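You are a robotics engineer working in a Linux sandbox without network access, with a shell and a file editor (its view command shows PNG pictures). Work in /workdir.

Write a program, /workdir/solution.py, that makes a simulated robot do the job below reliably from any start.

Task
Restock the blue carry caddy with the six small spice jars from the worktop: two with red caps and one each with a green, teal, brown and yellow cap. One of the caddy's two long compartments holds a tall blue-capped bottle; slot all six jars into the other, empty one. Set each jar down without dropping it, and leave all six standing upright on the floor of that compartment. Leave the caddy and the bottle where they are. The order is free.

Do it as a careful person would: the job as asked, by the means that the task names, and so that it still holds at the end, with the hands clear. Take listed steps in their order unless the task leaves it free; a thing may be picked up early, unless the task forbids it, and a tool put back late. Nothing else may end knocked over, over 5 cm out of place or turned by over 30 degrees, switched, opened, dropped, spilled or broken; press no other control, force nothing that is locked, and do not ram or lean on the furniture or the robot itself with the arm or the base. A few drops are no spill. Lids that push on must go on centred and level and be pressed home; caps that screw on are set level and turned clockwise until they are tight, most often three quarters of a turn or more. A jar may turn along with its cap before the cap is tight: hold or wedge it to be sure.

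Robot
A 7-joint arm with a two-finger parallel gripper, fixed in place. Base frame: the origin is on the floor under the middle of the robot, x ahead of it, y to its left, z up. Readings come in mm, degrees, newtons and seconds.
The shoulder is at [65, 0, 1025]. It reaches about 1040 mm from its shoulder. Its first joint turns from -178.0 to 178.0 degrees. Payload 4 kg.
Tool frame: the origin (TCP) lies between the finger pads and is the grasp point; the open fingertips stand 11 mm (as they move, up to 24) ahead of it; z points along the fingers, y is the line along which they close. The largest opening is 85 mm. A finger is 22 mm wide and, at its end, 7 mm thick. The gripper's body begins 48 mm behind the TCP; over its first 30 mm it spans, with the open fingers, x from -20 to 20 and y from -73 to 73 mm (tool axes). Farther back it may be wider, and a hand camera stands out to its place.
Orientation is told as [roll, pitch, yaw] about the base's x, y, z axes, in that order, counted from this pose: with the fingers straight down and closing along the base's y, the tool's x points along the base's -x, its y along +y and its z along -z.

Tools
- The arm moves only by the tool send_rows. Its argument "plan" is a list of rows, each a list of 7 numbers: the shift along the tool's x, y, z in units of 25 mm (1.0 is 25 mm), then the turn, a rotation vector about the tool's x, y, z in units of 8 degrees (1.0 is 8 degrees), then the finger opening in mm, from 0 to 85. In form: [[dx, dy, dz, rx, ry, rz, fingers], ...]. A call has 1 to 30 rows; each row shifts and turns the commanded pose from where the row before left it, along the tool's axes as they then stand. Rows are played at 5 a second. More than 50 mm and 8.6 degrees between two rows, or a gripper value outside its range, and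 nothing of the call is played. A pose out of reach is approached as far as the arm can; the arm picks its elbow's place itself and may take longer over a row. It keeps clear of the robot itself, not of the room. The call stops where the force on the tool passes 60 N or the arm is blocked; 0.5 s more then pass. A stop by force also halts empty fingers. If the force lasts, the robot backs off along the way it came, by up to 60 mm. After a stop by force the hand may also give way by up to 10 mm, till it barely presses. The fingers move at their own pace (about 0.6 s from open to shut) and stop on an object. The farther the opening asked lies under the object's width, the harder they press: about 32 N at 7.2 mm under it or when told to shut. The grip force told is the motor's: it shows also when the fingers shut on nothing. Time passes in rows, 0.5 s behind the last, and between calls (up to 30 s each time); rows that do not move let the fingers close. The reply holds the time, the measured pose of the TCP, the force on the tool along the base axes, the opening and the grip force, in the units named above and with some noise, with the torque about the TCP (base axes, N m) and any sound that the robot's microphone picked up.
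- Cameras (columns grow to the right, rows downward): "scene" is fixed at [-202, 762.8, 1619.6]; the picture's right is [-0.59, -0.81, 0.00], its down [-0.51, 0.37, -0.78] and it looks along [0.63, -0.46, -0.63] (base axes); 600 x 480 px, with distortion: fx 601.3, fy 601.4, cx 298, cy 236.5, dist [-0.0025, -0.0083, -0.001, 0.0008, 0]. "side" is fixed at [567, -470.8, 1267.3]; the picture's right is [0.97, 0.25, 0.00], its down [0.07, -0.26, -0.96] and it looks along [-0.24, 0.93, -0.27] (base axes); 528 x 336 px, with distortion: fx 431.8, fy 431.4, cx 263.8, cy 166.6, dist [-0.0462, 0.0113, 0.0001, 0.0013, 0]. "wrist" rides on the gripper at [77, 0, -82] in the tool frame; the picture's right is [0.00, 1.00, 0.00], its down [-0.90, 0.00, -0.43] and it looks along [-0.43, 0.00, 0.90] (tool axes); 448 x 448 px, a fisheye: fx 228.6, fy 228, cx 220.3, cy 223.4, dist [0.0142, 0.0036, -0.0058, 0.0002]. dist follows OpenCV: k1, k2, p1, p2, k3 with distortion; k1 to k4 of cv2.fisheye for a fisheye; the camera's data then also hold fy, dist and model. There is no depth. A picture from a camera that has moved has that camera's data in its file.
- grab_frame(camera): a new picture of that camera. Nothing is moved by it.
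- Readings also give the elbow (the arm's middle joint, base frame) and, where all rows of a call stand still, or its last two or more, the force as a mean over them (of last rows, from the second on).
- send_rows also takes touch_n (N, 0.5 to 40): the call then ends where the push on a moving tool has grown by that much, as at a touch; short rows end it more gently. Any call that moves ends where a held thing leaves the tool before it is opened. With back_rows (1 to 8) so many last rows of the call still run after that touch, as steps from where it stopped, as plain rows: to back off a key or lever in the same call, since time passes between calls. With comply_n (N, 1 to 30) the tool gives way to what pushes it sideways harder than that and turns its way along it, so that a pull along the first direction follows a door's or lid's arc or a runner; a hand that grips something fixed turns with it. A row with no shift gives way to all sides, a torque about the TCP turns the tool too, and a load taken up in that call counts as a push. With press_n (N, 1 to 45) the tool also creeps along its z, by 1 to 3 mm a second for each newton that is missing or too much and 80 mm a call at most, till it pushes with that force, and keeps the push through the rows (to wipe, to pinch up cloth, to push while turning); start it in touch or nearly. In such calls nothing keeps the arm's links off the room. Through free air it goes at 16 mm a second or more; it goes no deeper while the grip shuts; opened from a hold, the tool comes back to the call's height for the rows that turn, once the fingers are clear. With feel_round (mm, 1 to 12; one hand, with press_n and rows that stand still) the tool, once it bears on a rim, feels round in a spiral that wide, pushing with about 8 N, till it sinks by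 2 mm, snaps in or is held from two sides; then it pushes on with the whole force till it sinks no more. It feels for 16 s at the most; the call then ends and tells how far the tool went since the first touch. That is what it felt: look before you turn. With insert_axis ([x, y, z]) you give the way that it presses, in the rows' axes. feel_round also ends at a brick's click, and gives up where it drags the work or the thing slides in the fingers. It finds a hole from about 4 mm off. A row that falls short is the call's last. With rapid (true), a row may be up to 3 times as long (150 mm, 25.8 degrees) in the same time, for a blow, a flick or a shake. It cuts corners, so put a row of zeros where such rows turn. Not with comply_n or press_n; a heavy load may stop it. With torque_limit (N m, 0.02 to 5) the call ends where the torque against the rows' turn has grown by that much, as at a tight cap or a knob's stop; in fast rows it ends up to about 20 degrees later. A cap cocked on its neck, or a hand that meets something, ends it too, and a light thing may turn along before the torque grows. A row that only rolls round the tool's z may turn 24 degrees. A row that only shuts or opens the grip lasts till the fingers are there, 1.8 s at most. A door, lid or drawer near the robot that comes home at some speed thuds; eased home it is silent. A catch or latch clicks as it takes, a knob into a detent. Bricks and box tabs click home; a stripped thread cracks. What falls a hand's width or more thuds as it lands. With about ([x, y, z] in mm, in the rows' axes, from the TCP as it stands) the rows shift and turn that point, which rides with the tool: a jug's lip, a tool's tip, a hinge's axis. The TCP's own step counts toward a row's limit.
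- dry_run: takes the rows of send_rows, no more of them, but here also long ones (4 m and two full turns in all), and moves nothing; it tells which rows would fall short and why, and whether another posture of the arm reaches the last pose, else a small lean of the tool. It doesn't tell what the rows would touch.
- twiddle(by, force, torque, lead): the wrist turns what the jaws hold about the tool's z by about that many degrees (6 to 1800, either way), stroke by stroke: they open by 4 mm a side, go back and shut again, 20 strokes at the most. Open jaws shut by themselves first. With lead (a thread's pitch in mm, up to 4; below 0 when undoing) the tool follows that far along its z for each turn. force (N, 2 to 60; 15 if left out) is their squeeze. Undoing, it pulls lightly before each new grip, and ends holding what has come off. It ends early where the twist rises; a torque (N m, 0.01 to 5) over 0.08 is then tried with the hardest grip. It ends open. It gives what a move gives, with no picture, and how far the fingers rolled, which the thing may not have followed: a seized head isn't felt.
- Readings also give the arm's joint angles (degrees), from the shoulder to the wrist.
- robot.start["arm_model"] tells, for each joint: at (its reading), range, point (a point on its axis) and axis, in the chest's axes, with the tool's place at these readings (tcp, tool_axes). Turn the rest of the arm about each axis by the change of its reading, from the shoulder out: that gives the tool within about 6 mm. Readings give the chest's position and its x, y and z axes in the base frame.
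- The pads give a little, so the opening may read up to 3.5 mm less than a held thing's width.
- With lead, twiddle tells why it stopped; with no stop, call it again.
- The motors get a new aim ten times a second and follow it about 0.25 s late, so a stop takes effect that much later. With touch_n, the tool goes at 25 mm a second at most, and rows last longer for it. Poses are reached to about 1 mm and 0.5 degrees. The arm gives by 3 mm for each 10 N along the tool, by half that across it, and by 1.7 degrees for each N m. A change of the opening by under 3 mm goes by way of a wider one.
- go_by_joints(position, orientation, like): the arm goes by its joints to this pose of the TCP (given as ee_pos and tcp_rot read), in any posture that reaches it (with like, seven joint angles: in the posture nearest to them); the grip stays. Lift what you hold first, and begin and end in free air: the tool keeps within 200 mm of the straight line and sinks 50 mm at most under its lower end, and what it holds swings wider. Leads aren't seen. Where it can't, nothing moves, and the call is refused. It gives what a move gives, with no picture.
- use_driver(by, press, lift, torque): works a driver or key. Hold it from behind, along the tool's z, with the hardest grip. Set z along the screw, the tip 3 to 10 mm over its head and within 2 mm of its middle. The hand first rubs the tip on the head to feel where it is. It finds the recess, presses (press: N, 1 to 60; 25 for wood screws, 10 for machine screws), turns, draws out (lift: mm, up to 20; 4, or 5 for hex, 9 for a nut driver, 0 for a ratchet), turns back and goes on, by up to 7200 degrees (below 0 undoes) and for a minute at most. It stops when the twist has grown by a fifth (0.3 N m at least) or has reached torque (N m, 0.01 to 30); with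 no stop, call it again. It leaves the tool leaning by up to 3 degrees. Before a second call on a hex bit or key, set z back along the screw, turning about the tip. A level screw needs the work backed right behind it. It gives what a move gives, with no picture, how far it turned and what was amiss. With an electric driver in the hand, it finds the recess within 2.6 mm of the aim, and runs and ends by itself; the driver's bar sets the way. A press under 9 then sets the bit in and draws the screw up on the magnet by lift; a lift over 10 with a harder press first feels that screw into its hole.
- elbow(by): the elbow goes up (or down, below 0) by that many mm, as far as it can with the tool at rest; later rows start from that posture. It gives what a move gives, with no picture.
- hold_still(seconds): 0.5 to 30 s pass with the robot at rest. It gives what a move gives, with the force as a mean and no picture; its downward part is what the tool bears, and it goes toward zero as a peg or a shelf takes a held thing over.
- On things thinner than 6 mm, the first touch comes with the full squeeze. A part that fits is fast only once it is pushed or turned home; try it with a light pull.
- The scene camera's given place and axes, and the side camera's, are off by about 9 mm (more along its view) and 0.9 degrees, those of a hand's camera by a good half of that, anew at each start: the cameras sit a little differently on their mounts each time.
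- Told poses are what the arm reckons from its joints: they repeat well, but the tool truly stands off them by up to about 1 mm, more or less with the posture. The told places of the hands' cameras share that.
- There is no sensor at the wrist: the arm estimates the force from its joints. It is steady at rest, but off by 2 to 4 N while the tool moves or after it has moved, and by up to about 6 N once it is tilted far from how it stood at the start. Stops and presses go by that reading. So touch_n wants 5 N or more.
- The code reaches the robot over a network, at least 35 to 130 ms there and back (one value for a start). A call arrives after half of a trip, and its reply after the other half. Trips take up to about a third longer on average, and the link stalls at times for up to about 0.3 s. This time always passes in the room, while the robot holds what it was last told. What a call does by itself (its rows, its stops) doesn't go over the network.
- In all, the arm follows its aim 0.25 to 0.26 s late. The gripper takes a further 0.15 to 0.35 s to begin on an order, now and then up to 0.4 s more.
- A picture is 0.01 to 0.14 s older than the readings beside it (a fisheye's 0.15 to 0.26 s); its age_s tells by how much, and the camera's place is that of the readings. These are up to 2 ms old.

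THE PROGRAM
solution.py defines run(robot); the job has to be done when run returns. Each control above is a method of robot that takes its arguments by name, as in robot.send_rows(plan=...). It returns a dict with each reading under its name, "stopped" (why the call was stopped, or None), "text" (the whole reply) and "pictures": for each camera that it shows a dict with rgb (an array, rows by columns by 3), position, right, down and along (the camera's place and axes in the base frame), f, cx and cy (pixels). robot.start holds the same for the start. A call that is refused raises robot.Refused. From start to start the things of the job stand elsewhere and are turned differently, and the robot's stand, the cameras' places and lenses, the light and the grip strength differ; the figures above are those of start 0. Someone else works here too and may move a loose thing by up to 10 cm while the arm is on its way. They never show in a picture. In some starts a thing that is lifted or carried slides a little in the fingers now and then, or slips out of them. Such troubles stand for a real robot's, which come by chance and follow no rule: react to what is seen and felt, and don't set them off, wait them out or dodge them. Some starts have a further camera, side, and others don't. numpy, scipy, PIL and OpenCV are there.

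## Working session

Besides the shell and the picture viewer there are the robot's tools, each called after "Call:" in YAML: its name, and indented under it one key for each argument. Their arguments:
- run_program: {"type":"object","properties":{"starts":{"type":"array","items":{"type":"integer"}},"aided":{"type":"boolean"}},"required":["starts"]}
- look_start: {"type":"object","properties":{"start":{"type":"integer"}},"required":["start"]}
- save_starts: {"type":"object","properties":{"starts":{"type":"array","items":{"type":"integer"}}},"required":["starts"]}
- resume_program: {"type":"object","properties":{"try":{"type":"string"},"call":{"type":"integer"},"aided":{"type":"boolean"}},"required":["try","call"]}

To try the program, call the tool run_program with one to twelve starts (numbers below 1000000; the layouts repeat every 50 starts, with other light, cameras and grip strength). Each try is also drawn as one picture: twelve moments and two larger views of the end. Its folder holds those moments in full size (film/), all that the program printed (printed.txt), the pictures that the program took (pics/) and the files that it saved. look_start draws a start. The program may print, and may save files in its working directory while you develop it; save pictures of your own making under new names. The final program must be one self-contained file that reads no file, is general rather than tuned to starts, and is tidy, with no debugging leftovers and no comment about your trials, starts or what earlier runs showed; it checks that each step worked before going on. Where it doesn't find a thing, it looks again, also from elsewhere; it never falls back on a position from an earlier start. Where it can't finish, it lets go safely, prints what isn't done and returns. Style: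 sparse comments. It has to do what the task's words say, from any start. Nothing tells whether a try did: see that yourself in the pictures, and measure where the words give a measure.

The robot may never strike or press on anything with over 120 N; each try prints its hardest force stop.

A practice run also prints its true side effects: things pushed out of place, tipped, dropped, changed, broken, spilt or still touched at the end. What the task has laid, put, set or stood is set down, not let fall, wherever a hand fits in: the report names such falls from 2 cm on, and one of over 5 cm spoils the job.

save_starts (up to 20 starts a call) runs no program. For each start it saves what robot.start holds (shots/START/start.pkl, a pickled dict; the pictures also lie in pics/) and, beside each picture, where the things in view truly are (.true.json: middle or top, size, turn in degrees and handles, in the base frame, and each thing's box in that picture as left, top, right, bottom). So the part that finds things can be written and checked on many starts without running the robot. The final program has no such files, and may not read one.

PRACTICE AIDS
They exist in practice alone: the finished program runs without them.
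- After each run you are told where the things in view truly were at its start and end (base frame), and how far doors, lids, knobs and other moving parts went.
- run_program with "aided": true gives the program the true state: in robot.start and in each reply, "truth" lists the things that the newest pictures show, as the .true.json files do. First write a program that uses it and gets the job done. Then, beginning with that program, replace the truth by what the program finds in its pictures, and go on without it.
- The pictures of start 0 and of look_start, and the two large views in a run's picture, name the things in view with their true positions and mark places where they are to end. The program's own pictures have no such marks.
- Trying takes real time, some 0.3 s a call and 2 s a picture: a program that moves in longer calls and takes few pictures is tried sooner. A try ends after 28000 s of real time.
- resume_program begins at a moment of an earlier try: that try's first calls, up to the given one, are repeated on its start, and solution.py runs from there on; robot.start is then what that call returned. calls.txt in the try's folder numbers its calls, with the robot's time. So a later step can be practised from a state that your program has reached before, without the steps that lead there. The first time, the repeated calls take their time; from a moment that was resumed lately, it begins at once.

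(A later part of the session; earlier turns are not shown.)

```bash
cd /workdir && ls && wc -l src/* && cat src/a_head.py src/b_see.py
```

```text
__pycache__
build.sh
cam.py
core.py
dv.py
m0.pkl
m11.pkl
m13.pkl
m6.pkl
mont.py
per0.py
pics
plan0.py
plan1.py
runs
shots
solution.py
src
start0
t1.py
t2.py
t3.py
t4.py
t5.py
t6.py
t7.py
t8.py
t9.py
v
   95 src/a_head.py
  344 src/b_see.py
  140 src/c_plan.py
   85 src/d_arm.py
   29 src/dev_tail.py
  210 src/e_job.py
  903 total
"""Stand six spice jars in the empty compartment of the carry caddy.

Lengths are in mm and angles in degrees, in the robot's base frame unless noted.
"""
from dataclasses import dataclass, field
from functools import lru_cache

import cv2
import numpy as np
from scipy.ndimage import map_coordinates
from scipy.optimize import least_squares
from scipy.spatial.transform import Rotation

UP = np.array([0.0, 0.0, 1.0])
USUAL_WORKTOP = 910.0  # only seeds the measurement of the real height

CAPS = {"red": 2, "green": 1, "teal": 1, "brown": 1, "yellow": 1}
# hue, hue tolerance, least chroma
COLOURS = {"red": (0, 11, 30), "brown": (22, 11, 12), "yellow": (46, 11, 40),
           "green": (130, 26, 14), "teal": (-174, 18, 18), "blue": (-138, 17, 10)}
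JAR_H, JAR_R, CAP_H, CAP_R = 103.0, 21.5, 18.0, 19.5

# Caddy frame: u along the divider, v towards the empty compartment, z up from the worktop.
RIM = (180.0, 130.0, 30.0)  # half length, half width, corner radius
FLOOR = (160.0, 110.0, 18.0)
RIM_H, FLOOR_H, HANDLE_H, BOTTLE_H, DIVIDER = 115.0, 4.0, 211.0, 240.0, 6.0
SLOTS = [(121, 48), (60, 54), (-1, 38), (-88, 38), (-51, 77), (-126, 76)]

GRIP_DEPTH = 10.0  # the cap's middle lies this far ahead of the TCP
WIDE, RELEASE = 58.0, 47.0


def unit(v):
    return v / np.linalg.norm(v, axis=-1, keepdims=True)


def turn(vector):
    return Rotation.from_rotvec(np.radians(vector)).as_matrix()


def heading(azimuth):
    return np.array([np.cos(np.radians(azimuth)), np.sin(np.radians(azimuth)), 0.0])


def azimuth_of(v):
    return np.degrees(np.arctan2(v[1], v[0]))


def wrap(angle):
    return (angle + 180) % 360 - 180


def apart(a, b):
    return np.hypot(a[0] - b[0], a[1] - b[1])


def hand_axes(azimuth, lean):
    """Fingers leaning from straight down towards `azimuth`, with the camera uppermost."""
    c, s = np.cos(np.radians(lean)), np.sin(np.radians(lean))
    return turn(azimuth * UP) @ np.array([[c, 0, s], [0, -1, 0], [s, 0, -c]])


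def tool_pose(reply):
    rpy = Rotation.from_euler("xyz", reply["tcp_rot"], degrees=True).as_matrix()
    return np.array(reply["ee_pos"], float), rpy @ np.diag([-1.0, 1.0, -1.0])


def slab(outline, half_width, step):
    """Points on a y-z outline drawn out along x."""
    corners = np.array(outline, float)
    edge = np.vstack([np.linspace(a, b, int(np.linalg.norm(b - a) / step) + 1, endpoint=False)
                      for a, b in zip(corners, np.roll(corners, -1, 0))])
    return np.array([[x, y, z] for y, z in edge for x in (-half_width, 0, half_width)])


@lru_cache(maxsize=None)
def hand_parts(opening):
    """Surface points of the hand's convex parts in the tool frame; the first seven show in its camera."""
    y = opening / 2
    swing = np.arcsin((y - 5.6) / 57.5)
    z = 57.5 * np.cos(swing) - 44
    ky, kz = 30.6 + 31.8 * np.cos(0.57 - swing), -83.5 + 31.8 * np.sin(0.57 - swing)
    finger = [slab([(y, z + 11), (y + 7.5, z + 11), (y + 8, z - 27), (y, z - 27)], 11, 4),
              slab([(y + 2, z - 27), (y + 10, z - 25), (y + 28, z - 34), (y + 32, z - 40),
                    (ky + 6, kz), (ky, kz - 6), (ky - 6, kz), (y + 18, z - 42)], 13.5, 8),
              slab([(y + 2, z - 33), (y + 8, z - 27), (y + 14, z - 33), (20, -80), (7, -75)], 19.5, 8)]
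    palm = slab([(-20, -62), (20, -62), (40, -85), (38, -105), (-38, -105), (-40, -85)], 16, 10)
    boxes = [slab([(-w, near), (w, near), (w, far), (-w, far)], half, 14) + [x, 0, 0]
             for x, half, w, near, far in ((-42, 13, 22, -83, -124), (81, 16, 15, -82, -115),
                                           (57, 23, 48, -135, -162))]
    wrist = np.array([r * heading(a) - d * UP for a in range(0, 360, 18)
                      for d, r in ((100, 38), (125, 38), (150, 39), (190, 40), (240, 42), (290, 48), (340, 48))])
    return finger + [part * [1, -1, 1] for part in finger] + [palm] + boxes + [wrist]


# ---------------------------------------------------------------- seeing

class View:
    """A picture with its geometry. `mount` holds the camera's shift and turn off its told place."""

    def __init__(self, picture, mount=None, reply=None):
        self.picture = picture
        self.mount = np.zeros(6) if mount is None else mount
        rgb = picture["rgb"].astype(np.float32)
        self.free = np.zeros(rgb.shape[:2], np.uint8)
        self.free[3:-3, 3:-3] = 1
        if picture["model"] == "fisheye":
            rows, cols = np.indices(self.free.shape)
            self.free[np.hypot(cols - picture["cx"], rows - picture["cy"]) > 1.04 * picture["f"]] = 0
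        if reply is not None:
            self.mask_hand(reply)
        rgb /= self.white(rgb[self.free > 0][::7])
        self.light = rgb.mean(2)
        self.chroma = rgb[..., 0] - (rgb[..., 1] + rgb[..., 2]) / 2 + 0.866j * (rgb[..., 1] - rgb[..., 2])
        self.masks = {}

    @staticmethod
    def white(pixels):
        white = np.ones(3, np.float32)
        pixels = pixels[(pixels.max(1) < 250) & (pixels.min(1) > 50)]
        for spread in (0.5, 0.25, 0.15):
            balanced = pixels / white
            grey = pixels[np.ptp(balanced, axis=1) < spread * balanced.max(1)]
            if len(grey) > 50:
                white = np.median(grey / grey.mean(1, keepdims=True), 0)
        return white

    def mask_hand(self, reply):
        position, axes = tool_pose(reply)
        hand = np.zeros_like(self.free)
        for part in hand_parts(round(reply["opening"]))[:7]:
            pixels = self.project(position + part @ axes.T)
            cv2.fillConvexPoly(hand, cv2.convexHull(np.round(pixels).astype(np.int32)), 1)
        size = 9 if self.mount.any() else 25
        self.free[cv2.dilate(hand, np.ones((size, size), np.uint8)) > 0] = 0

    def frame(self):
        axes = np.array([self.picture[k] for k in ("right", "down", "along")], float)
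        return self.picture["position"] + self.mount[:3] @ axes, turn(self.mount[3:]).T @ axes

    @property
    def eye(self):
        return self.frame()[0]

    def project(self, points):
        eye, axes = self.frame()
        x, y, z = np.moveaxis((points - eye) @ axes.T, -1, 0)
        p, k = self.picture, self.picture["dist"]
        if p["model"] == "fisheye":
            r = np.hypot(x, y) + 1e-9
            t = np.minimum(np.arctan2(r, z), 1.6)
            scale = t * (1 + k[0] * t**2 + k[1] * t**4 + k[2] * t**6 + k[3] * t**8) / r
            x, y = x * scale, y * scale
        else:
            x, y = (np.clip(c / np.maximum(z, 1e-3), -1.5, 1.5) for c in (x, y))
            r2 = x * x + y * y
            scale = 1 + r2 * (k[0] + r2 * (k[1] + r2 * k[4]))
            x, y = (x * scale + 2 * k[2] * x * y + k[3] * (r2 + 2 * x * x),
                    y * scale + 2 * k[3] * x * y + k[2] * (r2 + 2 * y * y))
        return np.stack([p["f"] * x + p["cx"], p["fy"] * y + p["cy"]], -1)

    def sees(self, pixels):
        return sample(self.free, pixels, order=0) > 0

    def colour(self, name):
        if name not in self.masks:
            hue, tolerance, least = COLOURS[name]
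            c = cv2.blur(self.chroma.real, (3, 3)) + 1j * cv2.blur(self.chroma.imag, (3, 3))
            off = np.abs(wrap(np.degrees(np.angle(c)) - hue))
            self.masks[name] = ((off < tolerance) & (np.abs(c) > np.maximum(least, 0.16 * self.light))
                                ).astype(np.float32)
        return self.masks[name]

    def edges(self, colour, points, tangents, outward, reach):
        """Where `colour` ends near each outline point: pixels, image normals, (visible, found)."""
        pixels = self.project(points)
        along = self.project(points + 0.1 * tangents) - pixels
        normals = unit(np.stack([along[:, 1], -along[:, 0]], 1) + 1e-12)
        normals *= np.where(((self.project(points + 0.1 * outward) - pixels) * normals).sum(1) < 0, -1, 1)[:, None]
        steps = np.arange(-reach - 2, reach + 2.01, 0.25)
        line = pixels[:, None] + normals[:, None] * steps[:, None]
        c = sample(self.chroma, line) * np.exp(-1j * np.radians(COLOURS[colour][0]))
        likeness = np.maximum(c.real - 1.7 * np.abs(c.imag), 0)
        drop, steps = likeness[:, :-8] - likeness[:, 8:], steps[4:-4]
        near = np.abs(steps - steps[drop.argmax(1)][:, None]) < 2
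        change = np.abs(c[:, :-8] - c[:, 8:]) * near
        weight = np.maximum(change - 0.6 * change.max(1, keepdims=True), 0) + 1e-9
        shift = (weight * steps).sum(1) / weight.sum(1)
        visible = self.sees(pixels) & self.sees(pixels + 2 * normals) & self.sees(pixels - 2 * normals)
        found = visible & (drop.max(1) > 0.35 * COLOURS[colour][2])
        return pixels + normals * shift[:, None], normals, visible, found


def sample(image, pixels, order=1):
    return map_coordinates(image, [pixels[..., 1], pixels[..., 0]], order=order)


def ring(axis, count):
    first = unit(np.cross(axis, [0.0, 0.0, 1.0] if abs(axis[2]) < 0.7 else [1.0, 0.0, 0.0]))
    angles = np.arange(count)[:, None] * 2 * np.pi / count
    return np.cos(angles) * first + np.sin(angles) * np.cross(axis, first)


def rounded_outline(size, step=10):
    """Points and outward normals of a rounded rectangle."""
    a, b, r = size
    corners = np.array([[a - r, b - r, 0], [r - a, b - r, 0], [r - a, r - b, 0], [a - r, r - b, 0]])
    points, normals = [], []
    for i, corner in enumerate(corners):
        following = corners[(i + 1) % 4]
        side = np.linspace(corner, following, int(np.linalg.norm(following - corner) / step))
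        for centre, angle in [(corner, t) for t in (18, 36, 54, 72)] + [(c, 90) for c in side]:
            normals.append(heading(90 * i + angle))
            points.append(centre + r * normals[-1])
    return np.array(points), np.array(normals)


@dataclass(eq=False)
class Jar:
    colour: str
    top: np.ndarray  # middle of the cap's top face
    axis: np.ndarray = field(default_factory=UP.copy)
    support: float = 0.0

    @property
    def origin(self):
        return self.top

    def moved(self, shift, twist):
        return Jar(self.colour, self.top + shift, turn(twist) @ self.axis)

    def outline(self, eye):
        outward = ring(self.axis, 48)
        side_shows = ((eye - self.top - CAP_R * outward) * outward).sum(1) > 0
        lower = side_shows if (eye - self.top) @ self.axis > 0 else ~side_shows
        # the cap's edges are rounded, the upper one more so
        points = self.top + outward * np.where(lower, CAP_R - 0.5, CAP_R - 1.0)[:, None]
        points -= np.outer(lower, CAP_H * self.axis)
        return points, np.cross(self.axis, outward), outward + np.outer(0.5 - lower, self.axis)

    def fill(self, view):
        """Share of the cap's outline that is filled with its colour."""
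        points = self.outline(view.eye)[0]
        middle = self.top - CAP_H / 2 * self.axis
        pixels = view.project(np.vstack([middle + k * (points - middle) for k in (0.35, 0.65, 0.85)]))
        seen = view.sees(pixels)
        return sample(view.colour(self.colour), pixels)[seen].mean() if seen.any() else 0.0


@dataclass(eq=False)
class Caddy:
    origin: np.ndarray
    axes: np.ndarray  # rows u, v, z
    support: float = 0.0
    colour = "blue"

    def local(self, points):
        return (points - self.origin) @ self.axes.T

    def world(self, points):
        return self.origin + np.asarray(points, float) @ self.axes

    def moved(self, shift, twist):
        return Caddy(self.origin + shift, self.axes @ turn(twist).T)

    def outline(self, eye):
        points, outward = rounded_outline(RIM)
        points += RIM_H * UP
        sight = self.local(eye) - points
        wall_hidden = (sight * (outward - 0.1 * UP)).sum(1) < 0
        share = -points[:, 1] / (sight[:, 1] + 1e-9)
        behind_handle = (share > 0) & (share < 1) & (points[:, 2] + share * sight[:, 2] < HANDLE_H + 10)
        shown = wall_hidden & ~behind_handle
        points, outward = points[shown], outward[shown] @ self.axes
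        return self.world(points), np.cross(UP, outward), outward


class Outline:
    """The edge points found for one thing in one view."""

    def __init__(self, view, thing, reach):
        points, tangents, outward = thing.outline(view.eye)
        pixels, normals, visible, found = view.edges(thing.colour, points, tangents, outward, reach)
        self.view, self.origin, self.visible = view, thing.origin, int(visible.sum())
        self.offsets, self.pixels, self.normals = points[found] - thing.origin, pixels[found], normals[found]

    def errors(self, shift=0.0, twist=(0.0, 0.0, 0.0)):
        points = self.origin + shift + self.offsets @ turn(twist).T
        return ((self.view.project(points) - self.pixels) * self.normals).sum(1)


def support(view, thing):
    """Share of the visible outline that lies on an edge of the thing's colour, and its count of points."""
    outline = Outline(view, thing, 2)
    return (np.abs(outline.errors()) < 1.1).sum() / max(outline.visible, 16), outline.visible


def fit(views, thing, shifts, twists=(), reaches=(6, 3, 2)):
    """Slide the thing along `shifts` and turn it about `twists` until its outline meets the edges."""
    shifts, twists = np.reshape(shifts, (-1, 3)), np.reshape(twists, (-1, 3))
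    n = len(shifts)
    for reach in reaches:
        outlines = [Outline(view, thing, reach) for view in views]

        def errors(x):
            return np.concatenate([o.errors(x[:n] @ shifts, x[n:] @ twists) for o in outlines] + [0.03 * x])

        x = least_squares(errors, np.zeros(n + len(twists)), loss="cauchy", f_scale=reach / 4, max_nfev=20).x
        thing = thing.moved(x[:n] @ shifts, x[n:] @ twists)
    thing.support = max(support(view, thing)[0] for view in views)
    return thing


LEVEL = np.eye(3)[:2]


def plan_grid(centre, half, step, height):
    xs = np.arange(-half, half + step / 2, step)
    x, y = np.meshgrid(centre[0] + xs, centre[1] + xs)
    return np.stack([x, y, np.full_like(x, height)], -1)


def disc(radius):
    xs = np.arange(-int(radius), int(radius) + 1)
    inside = (np.hypot(*np.meshgrid(xs, xs)) <= radius).astype(np.float32)
    return inside / inside.sum()


def colour_peaks(view, grid, step, colours, count=5):
    """Cap-sized patches of each colour on a level grid."""
    pixels = view.project(grid)
    seen = view.sees(pixels)
    for colour in colours:
        patch = sample(view.colour(colour), pixels) * seen
        inner = cv2.filter2D(patch, -1, disc(17 / step))
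        score = inner - 0.5 * cv2.filter2D(patch, -1, disc(36 / step))
        for _ in range(count):
            row, col = np.unravel_index(score.argmax(), score.shape)
            if score[row, col] < 0.3:
                break
            yield colour, grid[row, col]
            cv2.circle(score, (int(col), int(row)), int(30 / step), 0, -1)


def standing_jars(view, height, centre, half, colours=CAPS):
    """Caps that show as level discs of the right size with their tops at `height`."""
    jars = []
    for colour, point in colour_peaks(view, plan_grid(centre, half, 3.0, height - CAP_H / 2), 3.0, colours):
        jar = fit([view], Jar(colour, point + CAP_H / 2 * UP), LEVEL)
        if jar.support > 0.55 and jar.fill(view) > 0.6 and all(apart(jar.top, j.top) > 25 for j in jars):
            jars.append(jar)
    return jars


def confirmed(view, jar):
    """Whether a close view shows a cap here, at the distance that its size calls for."""
    if jar.support < 0.6 or jar.fill(view) < 0.5:
        return False
    freed = fit([view], jar, np.eye(3), reaches=(3,))
    return np.linalg.norm(freed.top - jar.top) < 0.07 * np.linalg.norm(view.eye - jar.top)


def agreed_jars(views, sightings, colours):
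    """The best places for these colours that several views agree on."""
    ranked = []
    for jar in sightings:
        same = [j for j in sightings if j.colour == jar.colour and apart(j.top, jar.top) < 22]
        if len(same) > 1:
            shown = sum(support(view, jar)[1] > 40 for view in views)
            worth = sum(j.support - 0.5 for j in same) / max(shown, len(same), 3)
            ranked.append((worth, Jar(jar.colour, np.mean([j.top for j in same], 0))))
    jars = []
    for worth, jar in sorted(ranked, key=lambda pair: -pair[0]):
        if (worth > 0.17 and apart(jar.top, BASE) < 900 and all(apart(jar.top, j.top) > 35 for j in jars)
                and sum(j.colour == jar.colour for j in jars) < colours[jar.colour]):
            jars.append(jar)
    return jars


def rough_caddy(views, worktop):
    """The rim-sized rectangle that is most surely blue in all views, or None."""
    step = 8.0
    grid = plan_grid((0, 0), 1200, step, worktop + RIM_H)
    votes = np.zeros(grid.shape[:2], np.float32)
    for view in views:
        pixels = view.project(grid)
        votes += view.sees(pixels) * (1.5 * sample(view.colour("blue"), pixels) - 0.5) / len(views)
    patch = plan_grid((0, 0), 28 * step, step, 0)
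    best = (0.2, None)
    for yaw in range(0, 180, 5):
        axes = turn(yaw * UP).T
        inside = (np.abs(patch @ axes.T)[..., :2] <= RIM[:2]).all(-1).astype(np.float32)
        score = cv2.filter2D(votes, -1, inside / inside.sum(), borderType=cv2.BORDER_CONSTANT)
        if score.max() > best[0]:
            best = score.max(), Caddy(grid.reshape(-1, 3)[score.argmax()] - RIM_H * UP, axes)
    return best[1]


def face_empty_side(caddy, views):
    """Turn the caddy's frame so that v points away from the bottle, whose glass shows grey amid the blue."""
    spots = np.array([[u, v, z] for u in range(-120, 121, 8) for v in range(35, 90, 8) for z in (130, 170)])
    glass = []
    for side in (1, -1):
        points = caddy.world(spots * [1, side, 1])
        grey = []
        for view in views:
            pixels = view.project(points)
            sight = points - view.eye
            at_rim = caddy.local(view.eye + sight * ((caddy.origin[2] + RIM_H - view.eye[2]) / sight[:, 2])[:, None])
            valid = view.sees(pixels) & (outside(at_rim, RIM) < -15) & (at_rim[:, 1] * side > 0)
            grey.extend(1 - sample(view.colour("blue"), pixels)[valid])
        glass.append(np.sum(grey) / (len(grey) + 50))
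    u, v, _ = caddy.axes
    v = v if glass[0] < glass[1] else -v
    return Caddy(caddy.origin, np.array([u if u @ (caddy.origin - BASE) > 0 else -u, v, UP]), caddy.support)


def calibrate(views, mount, jars, caddy):
    """Adjust the camera's mount, the worktop's height and all places together; returns jars and caddy."""
    things = jars + [caddy]
    for reach in (7, 4, 2):
        outlines = [(i, Outline(view, thing, reach)) for view in views for i, thing in enumerate(things)]
        outlines = [(i, o) for i, o in outlines if len(o.pixels) > max(0.6 * o.visible, 20)]

        def motion(x, i):
            return np.array([x[8 + 2 * i], x[9 + 2 * i], x[6]]), x[7] * UP * (i == len(jars))

        def errors(x):
            mount[:] = x[:6]
            priors = x * np.r_[[0.15] * 3, [1.5] * 3, [0.01] * (len(x) - 6)]
            return np.concatenate([o.errors(*motion(x, i)) for i, o in outlines] + [priors])

        x = least_squares(errors, np.r_[mount, np.zeros(2 + 2 * len(things))],
                          loss="cauchy", f_scale=reach / 4, max_nfev=25).x
        mount[:] = x[:6]
        things = [thing.moved(*motion(x, i)) for i, thing in enumerate(things)]
    return things[:-1], things[-1]
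```

```bash
cd /workdir && cat src/c_plan.py src/d_arm.py
```

```text
# ---------------------------------------------------------------- planning

BASE, UPPER_ARM, FOREARM, WRIST_TO_TCP = np.array([60.0, 0.0, 1025.0]), 420.8, 314.4, 309.5
CARRY = 145.0  # height of a carried jar's foot over the worktop
LEANS = range(0, 50, 5)
AMPLE = 10.0  # more clearance than this earns nothing


def wrist_of(position, axes):
    return position - WRIST_TO_TCP * axes[:, 2] - BASE


def posture(position, axes):
    """Shoulder, elbow and wrist bend with the elbow up, and the hand's turn away from the arm's plane."""
    wrist = wrist_of(position, axes)
    span = np.clip(np.linalg.norm(wrist), 120, UPPER_ARM + FOREARM)
    shoulder = (np.arctan2(np.hypot(*wrist[:2]), wrist[2])
                - np.arccos(min(1, (UPPER_ARM**2 + span**2 - FOREARM**2) / (2 * UPPER_ARM * span))))
    elbow = np.arccos(min(1, (span**2 - UPPER_ARM**2 - FOREARM**2) / (2 * UPPER_ARM * FOREARM)))
    forearm = heading(azimuth_of(wrist)) * np.sin(shoulder + elbow) + UP * np.cos(shoulder + elbow)
    twist = wrap(azimuth_of(axes[:, 1]) + 90 - azimuth_of(wrist))
    return *np.degrees([shoulder, elbow, np.arccos(forearm @ axes[:, 2])]), twist


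def strain(position, axes):
    """Zero for a comfortable pose, infinite out of reach. Near upright the upper arm's joints swing wildly."""
    shoulder, elbow, bend, twist = posture(position, axes)
    if not (20 < elbow < 138 and 15 < bend < 112 and abs(twist) < 135):
        return np.inf
    return max(0, 12 - shoulder) + 0.1 * max(0, 30 - elbow) + 0.02 * max(0, abs(twist) - 80)


def grip_pose(top, azimuth, lean):
    axes = hand_axes(azimuth, lean)
    return top - CAP_H / 2 * UP - GRIP_DEPTH * axes[:, 2], axes


def beyond(sideways, above):
    """Signed distance to a solid, from the signed distances to its side and its top."""
    return np.hypot(np.maximum(sideways, 0), np.maximum(above, 0)) + np.minimum(np.maximum(sideways, above), 0)


def outside(points, size):
    return beyond(np.abs(points[..., 0]) - size[0] + size[2], np.abs(points[..., 1]) - size[1] + size[2]) - size[2]


def caddy_gap(caddy, points):
    p = caddy.local(points)
    u, v, z = np.abs(p[:, 0]), p[:, 1], p[:, 2]
    inner = outside(p, FLOOR) - 14 * np.clip(z / RIM_H, 0, 1)
    wall = beyond(np.maximum(-inner, outside(p, RIM)), z - RIM_H - 1)
    divider = beyond(np.maximum(np.abs(v) - DIVIDER, u - RIM[0]),
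                     np.maximum(z - HANDLE_H, 0.63 * (z - HANDLE_H) + 0.78 * (u - 102)))
    bottle = beyond(np.maximum(np.abs(v + 60) - 40, u - 150), z - BOTTLE_H)
    return min(wall.min(), divider.min(), bottle.min())


def jar_gap(jar, points):
    offsets = points - jar.top
    along = offsets @ jar.axis
    radial = np.linalg.norm(offsets - np.outer(along, jar.axis), axis=1)
    cap = beyond(radial - CAP_R, np.maximum(along, -along - JAR_H))
    return min(cap.min(), beyond(radial - JAR_R, np.maximum(along + 23, -along - JAR_H)).min())


@lru_cache(maxsize=None)
def hand_points(opening):
    return np.vstack(hand_parts(opening))


def clearance(position, axes, opening, caddy, jars):
    points = position + hand_points(opening) @ axes.T
    low = points[points[:, 2] < caddy.origin[2] + JAR_H + 40]
    gaps = [jar_gap(jar, low) for jar in jars if len(low) and apart(jar.top, position) < 170]
    return min([caddy_gap(caddy, points)] + gaps)


def best_grips(top, opening, caddy, jars, leans=LEANS):
    """For each lean, the worth and azimuth of the best way to hold a standing jar and lift it straight up."""
    grips = {}
    outward = azimuth_of(top - BASE)
    for lean in leans:
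        for azimuth in outward + np.arange(-120, 121, 7.5):
            position, axes = grip_pose(top, azimuth, lean)
            cost = max(strain(position, axes), strain(position + CARRY * UP, axes))
            if cost < 25:
                gap = clearance(position, axes, opening, caddy, jars)
                worth = min(gap, AMPLE) + 0.02 * min(gap, 30) - 0.4 * cost - 0.002 * abs(azimuth - outward)
                if gap > 2 and worth > grips.get(lean, (-np.inf,))[0]:
                    grips[lean] = worth, azimuth
    return grips


def room_at(spot, others):
    """Gap between a jar at `spot` (u, v) and the compartment's walls or the jars at `others`."""
    gaps = [-outside(np.array(spot), FLOOR), spot[1] - DIVIDER] + [apart(spot, o) - JAR_R for o in others]
    return min(gaps) - JAR_R


def open_slots(taken):
    slots = list(SLOTS)
    for spot in taken:
        if slots:
            slots.remove(min(slots, key=lambda slot: apart(slot, spot)))
    return slots


def spots_to_try(taken):
    """Places for the next jar: the planned slots, then small shifts of them, then any gap."""
    slots = open_slots(taken)
    for i, (u, v) in enumerate(slots):
        if room_at((u, v), taken) > 6:
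            yield u, v
        shifted = [(u + du, v + dv) for du in range(-15, 16, 3) for dv in range(-15, 16, 3)]
        best = max(shifted, key=lambda s: min(room_at(s, taken + slots[i + 1:]), AMPLE) - 0.05 * apart(s, (u, v)))
        if room_at(best, taken) > 4:
            yield best
    grid = [(u, v) for u in range(-130, 131, 10) for v in range(35, 86, 10)]
    yield from sorted((s for s in grid if room_at(s, taken) > 3), key=lambda s: -room_at(s, taken))[:25]


def swing(start, end):
    """Poses from one to the other with the wrist going round the robot and the hand turning evenly."""
    (p0, a0), (p1, a1) = start, end
    w0, w1 = wrist_of(p0, a0), wrist_of(p1, a1)
    round_by = wrap(azimuth_of(w1) - azimuth_of(w0))
    yaw = round_by + posture(p1, a1)[3] - posture(p0, a0)[3]
    rest = Rotation.from_matrix(a0.T @ turn(-yaw * UP) @ a1).as_rotvec(degrees=True)

    def pose(t):
        axes = turn(t * yaw * UP) @ a0 @ turn(t * rest)
        wrist = (heading(azimuth_of(w0) + t * round_by) * ((1 - t) * np.hypot(*w0[:2]) + t * np.hypot(*w1[:2]))
                 + UP * ((1 - t) * w0[2] + t * w1[2]))
        position = BASE + wrist + WRIST_TO_TCP * axes[:, 2]
        position[2] = (1 - t) * p0[2] + t * p1[2]
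        return position, axes

    return [pose(t) for t in np.linspace(0, 1, 13)[1:]]


# ---------------------------------------------------------------- moving

class Trouble(Exception):
    """A step did not work out."""


class Arm:
    def __init__(self, robot):
        self.robot, self.reply = robot, robot.start
        self.opening = 85.0
        self.mount = np.zeros(6)

    @property
    def pose(self):
        return tool_pose(self.reply)

    @property
    def holding(self):
        return self.opening == 0 and self.reply["opening"] > 25

    def rows(self, poses, step, ease):
        poses = [self.pose] + list(poses)
        points = np.array([p for p, _ in poses])
        turns = [Rotation.from_matrix(a.T @ b).as_rotvec(degrees=True) for (_, a), (_, b) in zip(poses, poses[1:])]
        lengths = np.maximum(np.linalg.norm(np.diff(points, axis=0), axis=1) / step,
                             np.linalg.norm(turns, axis=1) / 7.5) + 1e-6
        marks = np.r_[0, np.cumsum(lengths)]
        count = int(marks[-1]) + (4 if ease else 1)
        speed = np.minimum(np.minimum(np.arange(count) + 1, count - np.arange(count)), 3 if ease else 1)
        position, axes = poses[0]
        rows = []
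        for mark in np.cumsum(speed) / speed.sum() * marks[-1]:
            i = min(np.searchsorted(marks, mark) - 1, len(turns) - 1)
            t = (mark - marks[i]) / lengths[i]
            next_position, next_axes = points[i] + t * (points[i + 1] - points[i]), poses[i][1] @ turn(t * turns[i])
            rotation = Rotation.from_matrix(axes.T @ next_axes).as_rotvec(degrees=True)
            rows.append([*((next_position - position) @ axes / 25).tolist(), *(rotation / 8).tolist(), self.opening])
            position, axes = next_position, next_axes
        return rows

    def play(self, rows, **options):
        for i in range(0, len(rows), 30):
            self.reply = self.robot.send_rows(plan=rows[i:i + 30], **options)
            if self.reply["stopped"] or "out of reach" in self.reply["text"]:
                return False
        return True

    def still(self, count):
        return [[0.0] * 6 + [self.opening]] * count

    def near(self, pose, distance=5.0, angle=2.0):
        position, axes = self.pose
        return (np.linalg.norm(position - pose[0]) < distance
                and np.degrees(Rotation.from_matrix(axes.T @ pose[1]).magnitude()) < angle)

    def follow(self, poses, step=36.0):
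        """Go through the poses and come to rest."""
        self.play(self.rows(poses, step, True) + self.still(2))
        if self.reply["stopped"]:
            raise Trouble(self.reply["stopped"])
        if not self.near(poses[-1]):
            raise Trouble("the arm fell short")

    def feel(self, pose, step, force):
        """Go straight to the pose; False if something is touched on the way."""
        return self.play(self.rows([pose], step, False), touch_n=force)

    def fingers(self, opening):
        self.opening = float(opening)
        self.play(self.still(1))

    def by_joints(self, pose):
        """Reach a pose high in free air with the elbow up and the joints unwound."""
        shoulder, elbow, bend, twist = posture(*pose)
        like = [azimuth_of(wrist_of(*pose)), shoulder, 0, elbow, 0, bend, twist]
        rpy = Rotation.from_matrix(pose[1] @ np.diag([-1.0, 1.0, -1.0])).as_euler("xyz", degrees=True)
        self.reply = self.robot.go_by_joints(position=pose[0].tolist(), orientation=rpy.tolist(),
                                             like=[float(a) for a in like])
        self.play(self.still(1))

    def look(self):
        picture = self.robot.grab_frame(camera="wrist")["pictures"]["wrist"]
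        return View(picture, self.mount, self.reply)
```

```bash
cd /workdir && cat src/e_job.py src/dev_tail.py build.sh dv.py cam.py; ls runs; nproc
```

```text
# ---------------------------------------------------------------- the job

class Job:
    def __init__(self, robot):
        self.robot, self.arm = robot, Arm(robot)
        self.worktop = USUAL_WORKTOP
        self.caddy = None
        self.loose, self.placed = [], []

    def lookout(self, azimuth, twist=0, lean=10, radius=480, height=300):
        position = BASE * [1, 1, 0] + radius * heading(azimuth) + (self.worktop + height) * UP
        return position, hand_axes(azimuth + twist, lean)

    def over_caddy(self, centre, twist=0):
        radius = np.clip(apart(centre, BASE) - 20, 530, 610)
        return self.lookout(azimuth_of(centre - BASE), twist, 25 + abs(twist) / 6, radius, 335)

    def travel(self, pose, load=None):
        """Swing to a pose above the things, arching over whatever is in the way."""
        arm = self.arm
        path = swing(arm.pose, pose)
        for arch in (0, 25, 50, 80, 120):
            arched = [(p + arch * min(1, (i + 1) / 2, (len(path) - 1 - i) / 2) * UP, a) for i, (p, a) in enumerate(path)]
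            if self.caddy is None or all(self.room(step, load) > 10 for step in arched[:-1]):
                break
        try:
            arm.follow(arched, 30.0 if arm.holding else 42.0)
        except Trouble:
            if arm.reply["stopped"]:
                raise
            print("the arm is wound up; going by joints")
            self.unwind()
            arm.follow(swing(arm.pose, pose), 30.0)

    def unwind(self):
        position, axes = self.arm.pose
        self.arm.play(self.arm.rows([(np.r_[position[:2], max(position[2], self.worktop + 300)], axes)], 36.0, True))
        lean = np.degrees(np.arccos(-axes[2, 2])) if self.arm.holding else 15
        self.arm.by_joints(self.lookout(np.clip(azimuth_of(position - BASE), 30, 60), 0, lean, 440 + 4 * lean, 320))

    def room(self, pose, load):
        position, axes = pose
        gap = clearance(position, axes, RELEASE if load else WIDE, self.caddy, self.loose + self.placed)
        if load:
            foot = position + axes @ load.top - JAR_H * (axes @ load.axis) + JAR_R * ring(UP, 12)
            gap = min(gap, caddy_gap(self.caddy, foot))
        return gap

    def view_from(self, pose):
        self.travel(pose)
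        return self.arm.look()

    def survey(self):
        """Find the caddy and the jars, and calibrate the hand camera on them."""
        arm = self.arm
        scene = View(self.robot.start["pictures"]["scene"])
        guess = rough_caddy([scene], self.worktop)
        self.unwind()
        views = [arm.look()]
        for azimuth in (0, 70, -45, -90):
            guess = rough_caddy(views, self.worktop) or guess
            if guess:
                break
            views.append(self.view_from(self.lookout(azimuth, height=330)))
        if guess is None:
            raise Trouble("the caddy was not found")
        above = [self.view_from(self.over_caddy(guess.origin, -35))]
        guess = rough_caddy(above + views, self.worktop) or guess
        above.append(self.view_from(self.over_caddy(guess.origin, 35)))
        caddy = rough_caddy(above, self.worktop)
        if caddy is None:
            raise Trouble("the caddy was not found")
        caddy = face_empty_side(fit(above, caddy, LEVEL, UP, (12, 6, 3)), above)
        views += above

        def sight(view):
            return standing_jars(view, self.worktop + JAR_H, view.eye, 450)

        sightings = [jar for view in views for jar in sight(view)]
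        best = [jar.top for jar in sightings if jar.support > 0.85 and apart(jar.top, BASE) < 900]
        middle = azimuth_of((np.mean(best, 0) if best else caddy.world([0, 350, 0])) - BASE)
        lookouts = [(-8, 75, 30, 490), (8, -60, 25, 500), (12, 0, 8, 500), (-12, 0, 25, 570), (25, 0, 20, 540),
                    (-35, 0, 10, 480), (-70, 0, 10, 480)]
        for i, (off, twist, lean, radius) in enumerate(lookouts):
            views.append(self.view_from(self.lookout(min(middle + off, 85), twist, lean, radius, 290)))
            sightings += sight(views[-1])
            jars = agreed_jars(views, sightings, CAPS)
            if i >= 2 and len(jars) == sum(CAPS.values()):
                break
        self.loose, self.caddy = calibrate(views, arm.mount, jars, caddy)
        self.worktop = self.caddy.origin[2]
        print(f"found {len(self.loose)} jars and the caddy at {self.caddy.origin.round()}")

    def track(self, view, jar):
        """Update a standing jar's place from a view; False if it does not show there or nearby."""
        found = fit([view], jar, LEVEL)
        if not confirmed(view, found):
            others = [j for j in self.loose + self.placed if j is not jar]
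            nearby = [j for j in standing_jars(view, jar.top[2], jar.top, 140, [jar.colour])
                      if all(apart(j.top, o.top) > 30 for o in others) and j.support > 0.75 and confirmed(view, j)]
            if not nearby:
                return False
            found = max(nearby, key=lambda j: j.support)
        jar.top = found.top
        return True

    def choose(self):
        """The next jar, its place in the caddy and the hand's lean."""
        taken = [tuple(self.caddy.local(jar.top)[:2]) for jar in self.placed]
        best = None
        picks = [best_grips(jar.top, WIDE, self.caddy, [j for j in self.loose + self.placed if j is not jar])
                 for jar in self.loose]
        for spot in spots_to_try(taken):
            puts = best_grips(self.caddy.world([*spot, FLOOR_H + JAR_H]), RELEASE, self.caddy, self.placed)
            for jar, pick in zip(self.loose, picks):
                for lean in pick.keys() & puts.keys():
                    worth = min(pick[lean][0], puts[lean][0])
                    score = worth + 0.1 * puts[lean][0] + 0.005 * apart(jar.top, BASE) - 0.01 * lean
                    if best is None or score > best[0]:
                        best = score, worth, jar, spot, lean
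            if best and best[1] > 4:
                break
        if best is None:
            raise Trouble("no jar can be both gripped and set down")
        return best[2:]

    def pick(self, jar, lean):
        arm = self.arm
        for _ in range(4):
            others = [j for j in self.loose + self.placed if j is not jar]
            grips = best_grips(jar.top, WIDE, self.caddy, others, [lean])
            if not grips:
                raise Trouble("no room to grip the jar")
            azimuth = grips[lean][1]
            position, axes = grip_pose(jar.top, azimuth, lean)
            arm.opening = WIDE
            view = self.view_from((position + CARRY * UP, axes))
            planned = jar.top
            if not self.track(view, jar):
                raise Trouble(f"the {jar.colour} jar is not in sight")
            for other in others:
                if apart(other.top, jar.top) < 220 and support(view, other)[1] > 36:
                    self.track(view, other)
            position, axes = grip_pose(jar.top, azimuth, lean)
            if apart(planned, jar.top) < 15 and clearance(position, axes, WIDE, self.caddy, others) > 2:
                break
        arm.follow([(position + 45 * UP, axes)])
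        planned = jar.top
        if not self.track(arm.look(), jar) or apart(planned, jar.top) > 10:
            raise Trouble(f"the {jar.colour} jar has moved")
        position, axes = grip_pose(jar.top, azimuth, lean)
        arm.play(arm.rows([(position + 35 * UP, axes)], 10.0, False))
        if not arm.feel((position, axes), 5.0, 9.0) and not arm.near((position, axes), 3):
            raise Trouble("the fingers met something")
        arm.fingers(0)
        if abs(arm.reply["opening"] - 2 * CAP_R) > 4:
            raise Trouble("the grip missed the cap")
        position, axes = arm.pose
        load = Jar(jar.colour, (jar.top - position) @ axes, UP @ axes)
        self.loose.remove(jar)
        self.in_hand(arm.look(), load)
        arm.follow([(position + CARRY * UP, axes)], 25.0)
        return load

    def in_hand(self, view, load):
        position, axes = self.arm.pose
        jar = Jar(load.colour, position + axes @ load.top, axes @ load.axis)
        seen = fit([view], jar, axes.T[[0, 2]], axes[:, 1], (10, 5, 3, 2))
        print("  in hand", (seen.top - jar.top).round(1), seen.axis.round(2), round(seen.support, 2), self.arm.reply["opening"])
        return seen

    def put(self, load, spot, lean):
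        arm = self.arm
        self.in_hand(arm.look(), load)
        top = self.caddy.world([*spot, FLOOR_H + JAR_H])
        azimuth = best_grips(top, RELEASE, self.caddy, self.placed, [lean])[lean][1]
        axes = hand_axes(azimuth, lean)
        self.travel((top - axes @ load.top + (CARRY - FLOOR_H) * UP, axes), load)
        view = arm.look()
        self.in_hand(view, load)
        caddy = fit([view], self.caddy, LEVEL, UP)
        print("  caddy", self.caddy.local(caddy.world([*spot, 0])).round(1), spot, round(caddy.support, 2), support(view, caddy))
        position = top - axes @ load.top
        if not arm.feel((position + 30 * UP, axes), 5.0, 9.0):
            raise Trouble("the jar met something")
        touched = not arm.feel((position - 10 * UP, axes), 2.5, 6.0)
        print("  touch", touched, (arm.pose[0] - position).round(1), arm.reply["wrist_force"])
        self.in_hand(arm.look(), load)
        arm.fingers(RELEASE)
        arm.follow([(arm.pose[0] + (CARRY - FLOOR_H) * UP, axes)])
        jar = Jar(load.colour, top)
        self.placed.append(jar)
        print("  stands", self.track(arm.look(), jar), self.caddy.local(jar.top).round(1))

    def work(self):
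        self.survey()
        while self.loose:
            jar, spot, lean = self.choose()
            print(jar.colour, jar.top.round(1), spot, lean)
            self.put(self.pick(jar, lean), spot, lean)
        self.view_from(self.over_caddy(self.caddy.origin))


def run(robot):
    job = Job(robot)
    try:
        job.work()
    except Trouble as trouble:
        print("not done:", trouble)
        job.arm.look()


_run = run


class _Rec:
    def __init__(self, robot):
        self.r, self.start, self.Refused, self.log = robot, robot.start, robot.Refused, [("start", {}, robot.start)]

    def __getattr__(self, name):
        def call(**kw):
            out = getattr(self.r, name)(**kw)
            self.log.append((name, kw, out))
            if name != "grab_frame":
                odd = [l for l in out["text"].split("\n") if l.split(":")[0] not in out and not l.startswith("joints allow")]
                if odd:
                    print("   #", len(self.log) - 1, name, out["ee_pos"], out["opening"], [o[:150] for o in odd])
            return out
        return call


def run(robot):
    import pickle, traceback
    rec = _Rec(robot)
    try:
        _run(rec)
    except Exception:
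        print("CRASH", traceback.format_exc())
    pickle.dump(rec.log, open("log.pkl", "wb"))
#!/bin/sh
cd /workdir; cat src/[a-e]_*.py > core.py
if [ "$1" = final ]; then cp core.py solution.py; else cat core.py src/dev_tail.py > solution.py; fi
python3 -m py_compile solution.py
from core import *
import pickle
def loadlog(run): return pickle.load(open(f'/workdir/runs/{run}/log.pkl','rb'))
def views(log,mount=None):
    out=[];last=log[0][2]
    for i,(n,kw,o) in enumerate(log):
        if n=='grab_frame':
            if kw['camera']=='wrist':
                v=View(o['pictures']['wrist'],mount,last);v.reply=last;v.i=i;v.truth=o.get('truth');out.append(v)
        else: last=o
    return out
def sheet(ims,cols,name='v/a.png'):
    ims=list(ims)
    while len(ims)%cols: ims.append(np.zeros_like(ims[0]))
    cv2.imwrite(name,np.vstack([np.hstack(ims[i:i+cols]) for i in range(0,len(ims),cols)]))
def img(v,s=1.,crop=None,label=True):
    im=v.picture['rgb'][:,:,::-1]
    if crop: im=im[crop[1]:crop[3],crop[0]:crop[2]]
    im=cv2.resize(im,None,fx=s,fy=s,interpolation=cv2.INTER_CUBIC if s>1 else cv2.INTER_AREA).copy()
    if label: cv2.putText(im,str(v.i),(3,16),0,.6,(0,0,255),2)
    return im
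def truemount(log):
    V=views(log,np.zeros(6))[:6];m=V[0].mount
    T={}
    for v in V:
        for x in v.truth or []:
            if 'centre' in x: T[(x['name'],*x['centre'])]=x
    S=[j for v in V for j in standing_jars(v,1013,v.eye,450)]
    js=agreed_jars(V,S,CAPS);c=fit(V[1:3],rough_caddy(V[1:3],910),LEVEL,UP,(12,6,3))
    js,c=calibrate(V,m,js,face_empty_side(c,V[1:3]))
    return m,js,c
import numpy as np, cv2, pickle
def load(s): return pickle.load(open(f'/workdir/shots/{s}/start.pkl','rb'))
def proj(p,X):
    X=np.asarray(X,float)
    R=np.array([p['right'],p['down'],p['along']])
    c=(X-np.asarray(p['position']))@R.T
    k=p['dist']
    if p['model']=='fisheye':
        r=np.hypot(c[...,0],c[...,1])+1e-9
        t=np.arctan2(r,c[...,2]);t2=t*t
        d=t*(1+t2*(k[0]+t2*(k[1]+t2*(k[2]+t2*k[3]))))/r
        x,y=c[...,0]*d,c[...,1]*d
    else:
        a,b=c[...,0]/c[...,2],c[...,1]/c[...,2];r2=a*a+b*b
        d=1+r2*(k[0]+r2*(k[1]+r2*k[4]))
        x=a*d+2*k[2]*a*b+k[3]*(r2+2*a*a);y=b*d+k[2]*(r2+2*b*b)+2*k[3]*a*b
    return np.stack([p['f']*x+p['cx'],p['fy']*y+p['cy']],-1)
002_start1
004_start0
005_start0
005_start11
005_start13
005_start6
006_start13
007_start0
007_start1
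007_start2
007_start3
007_start4
007_start5
007_start6
007_start7
2
```

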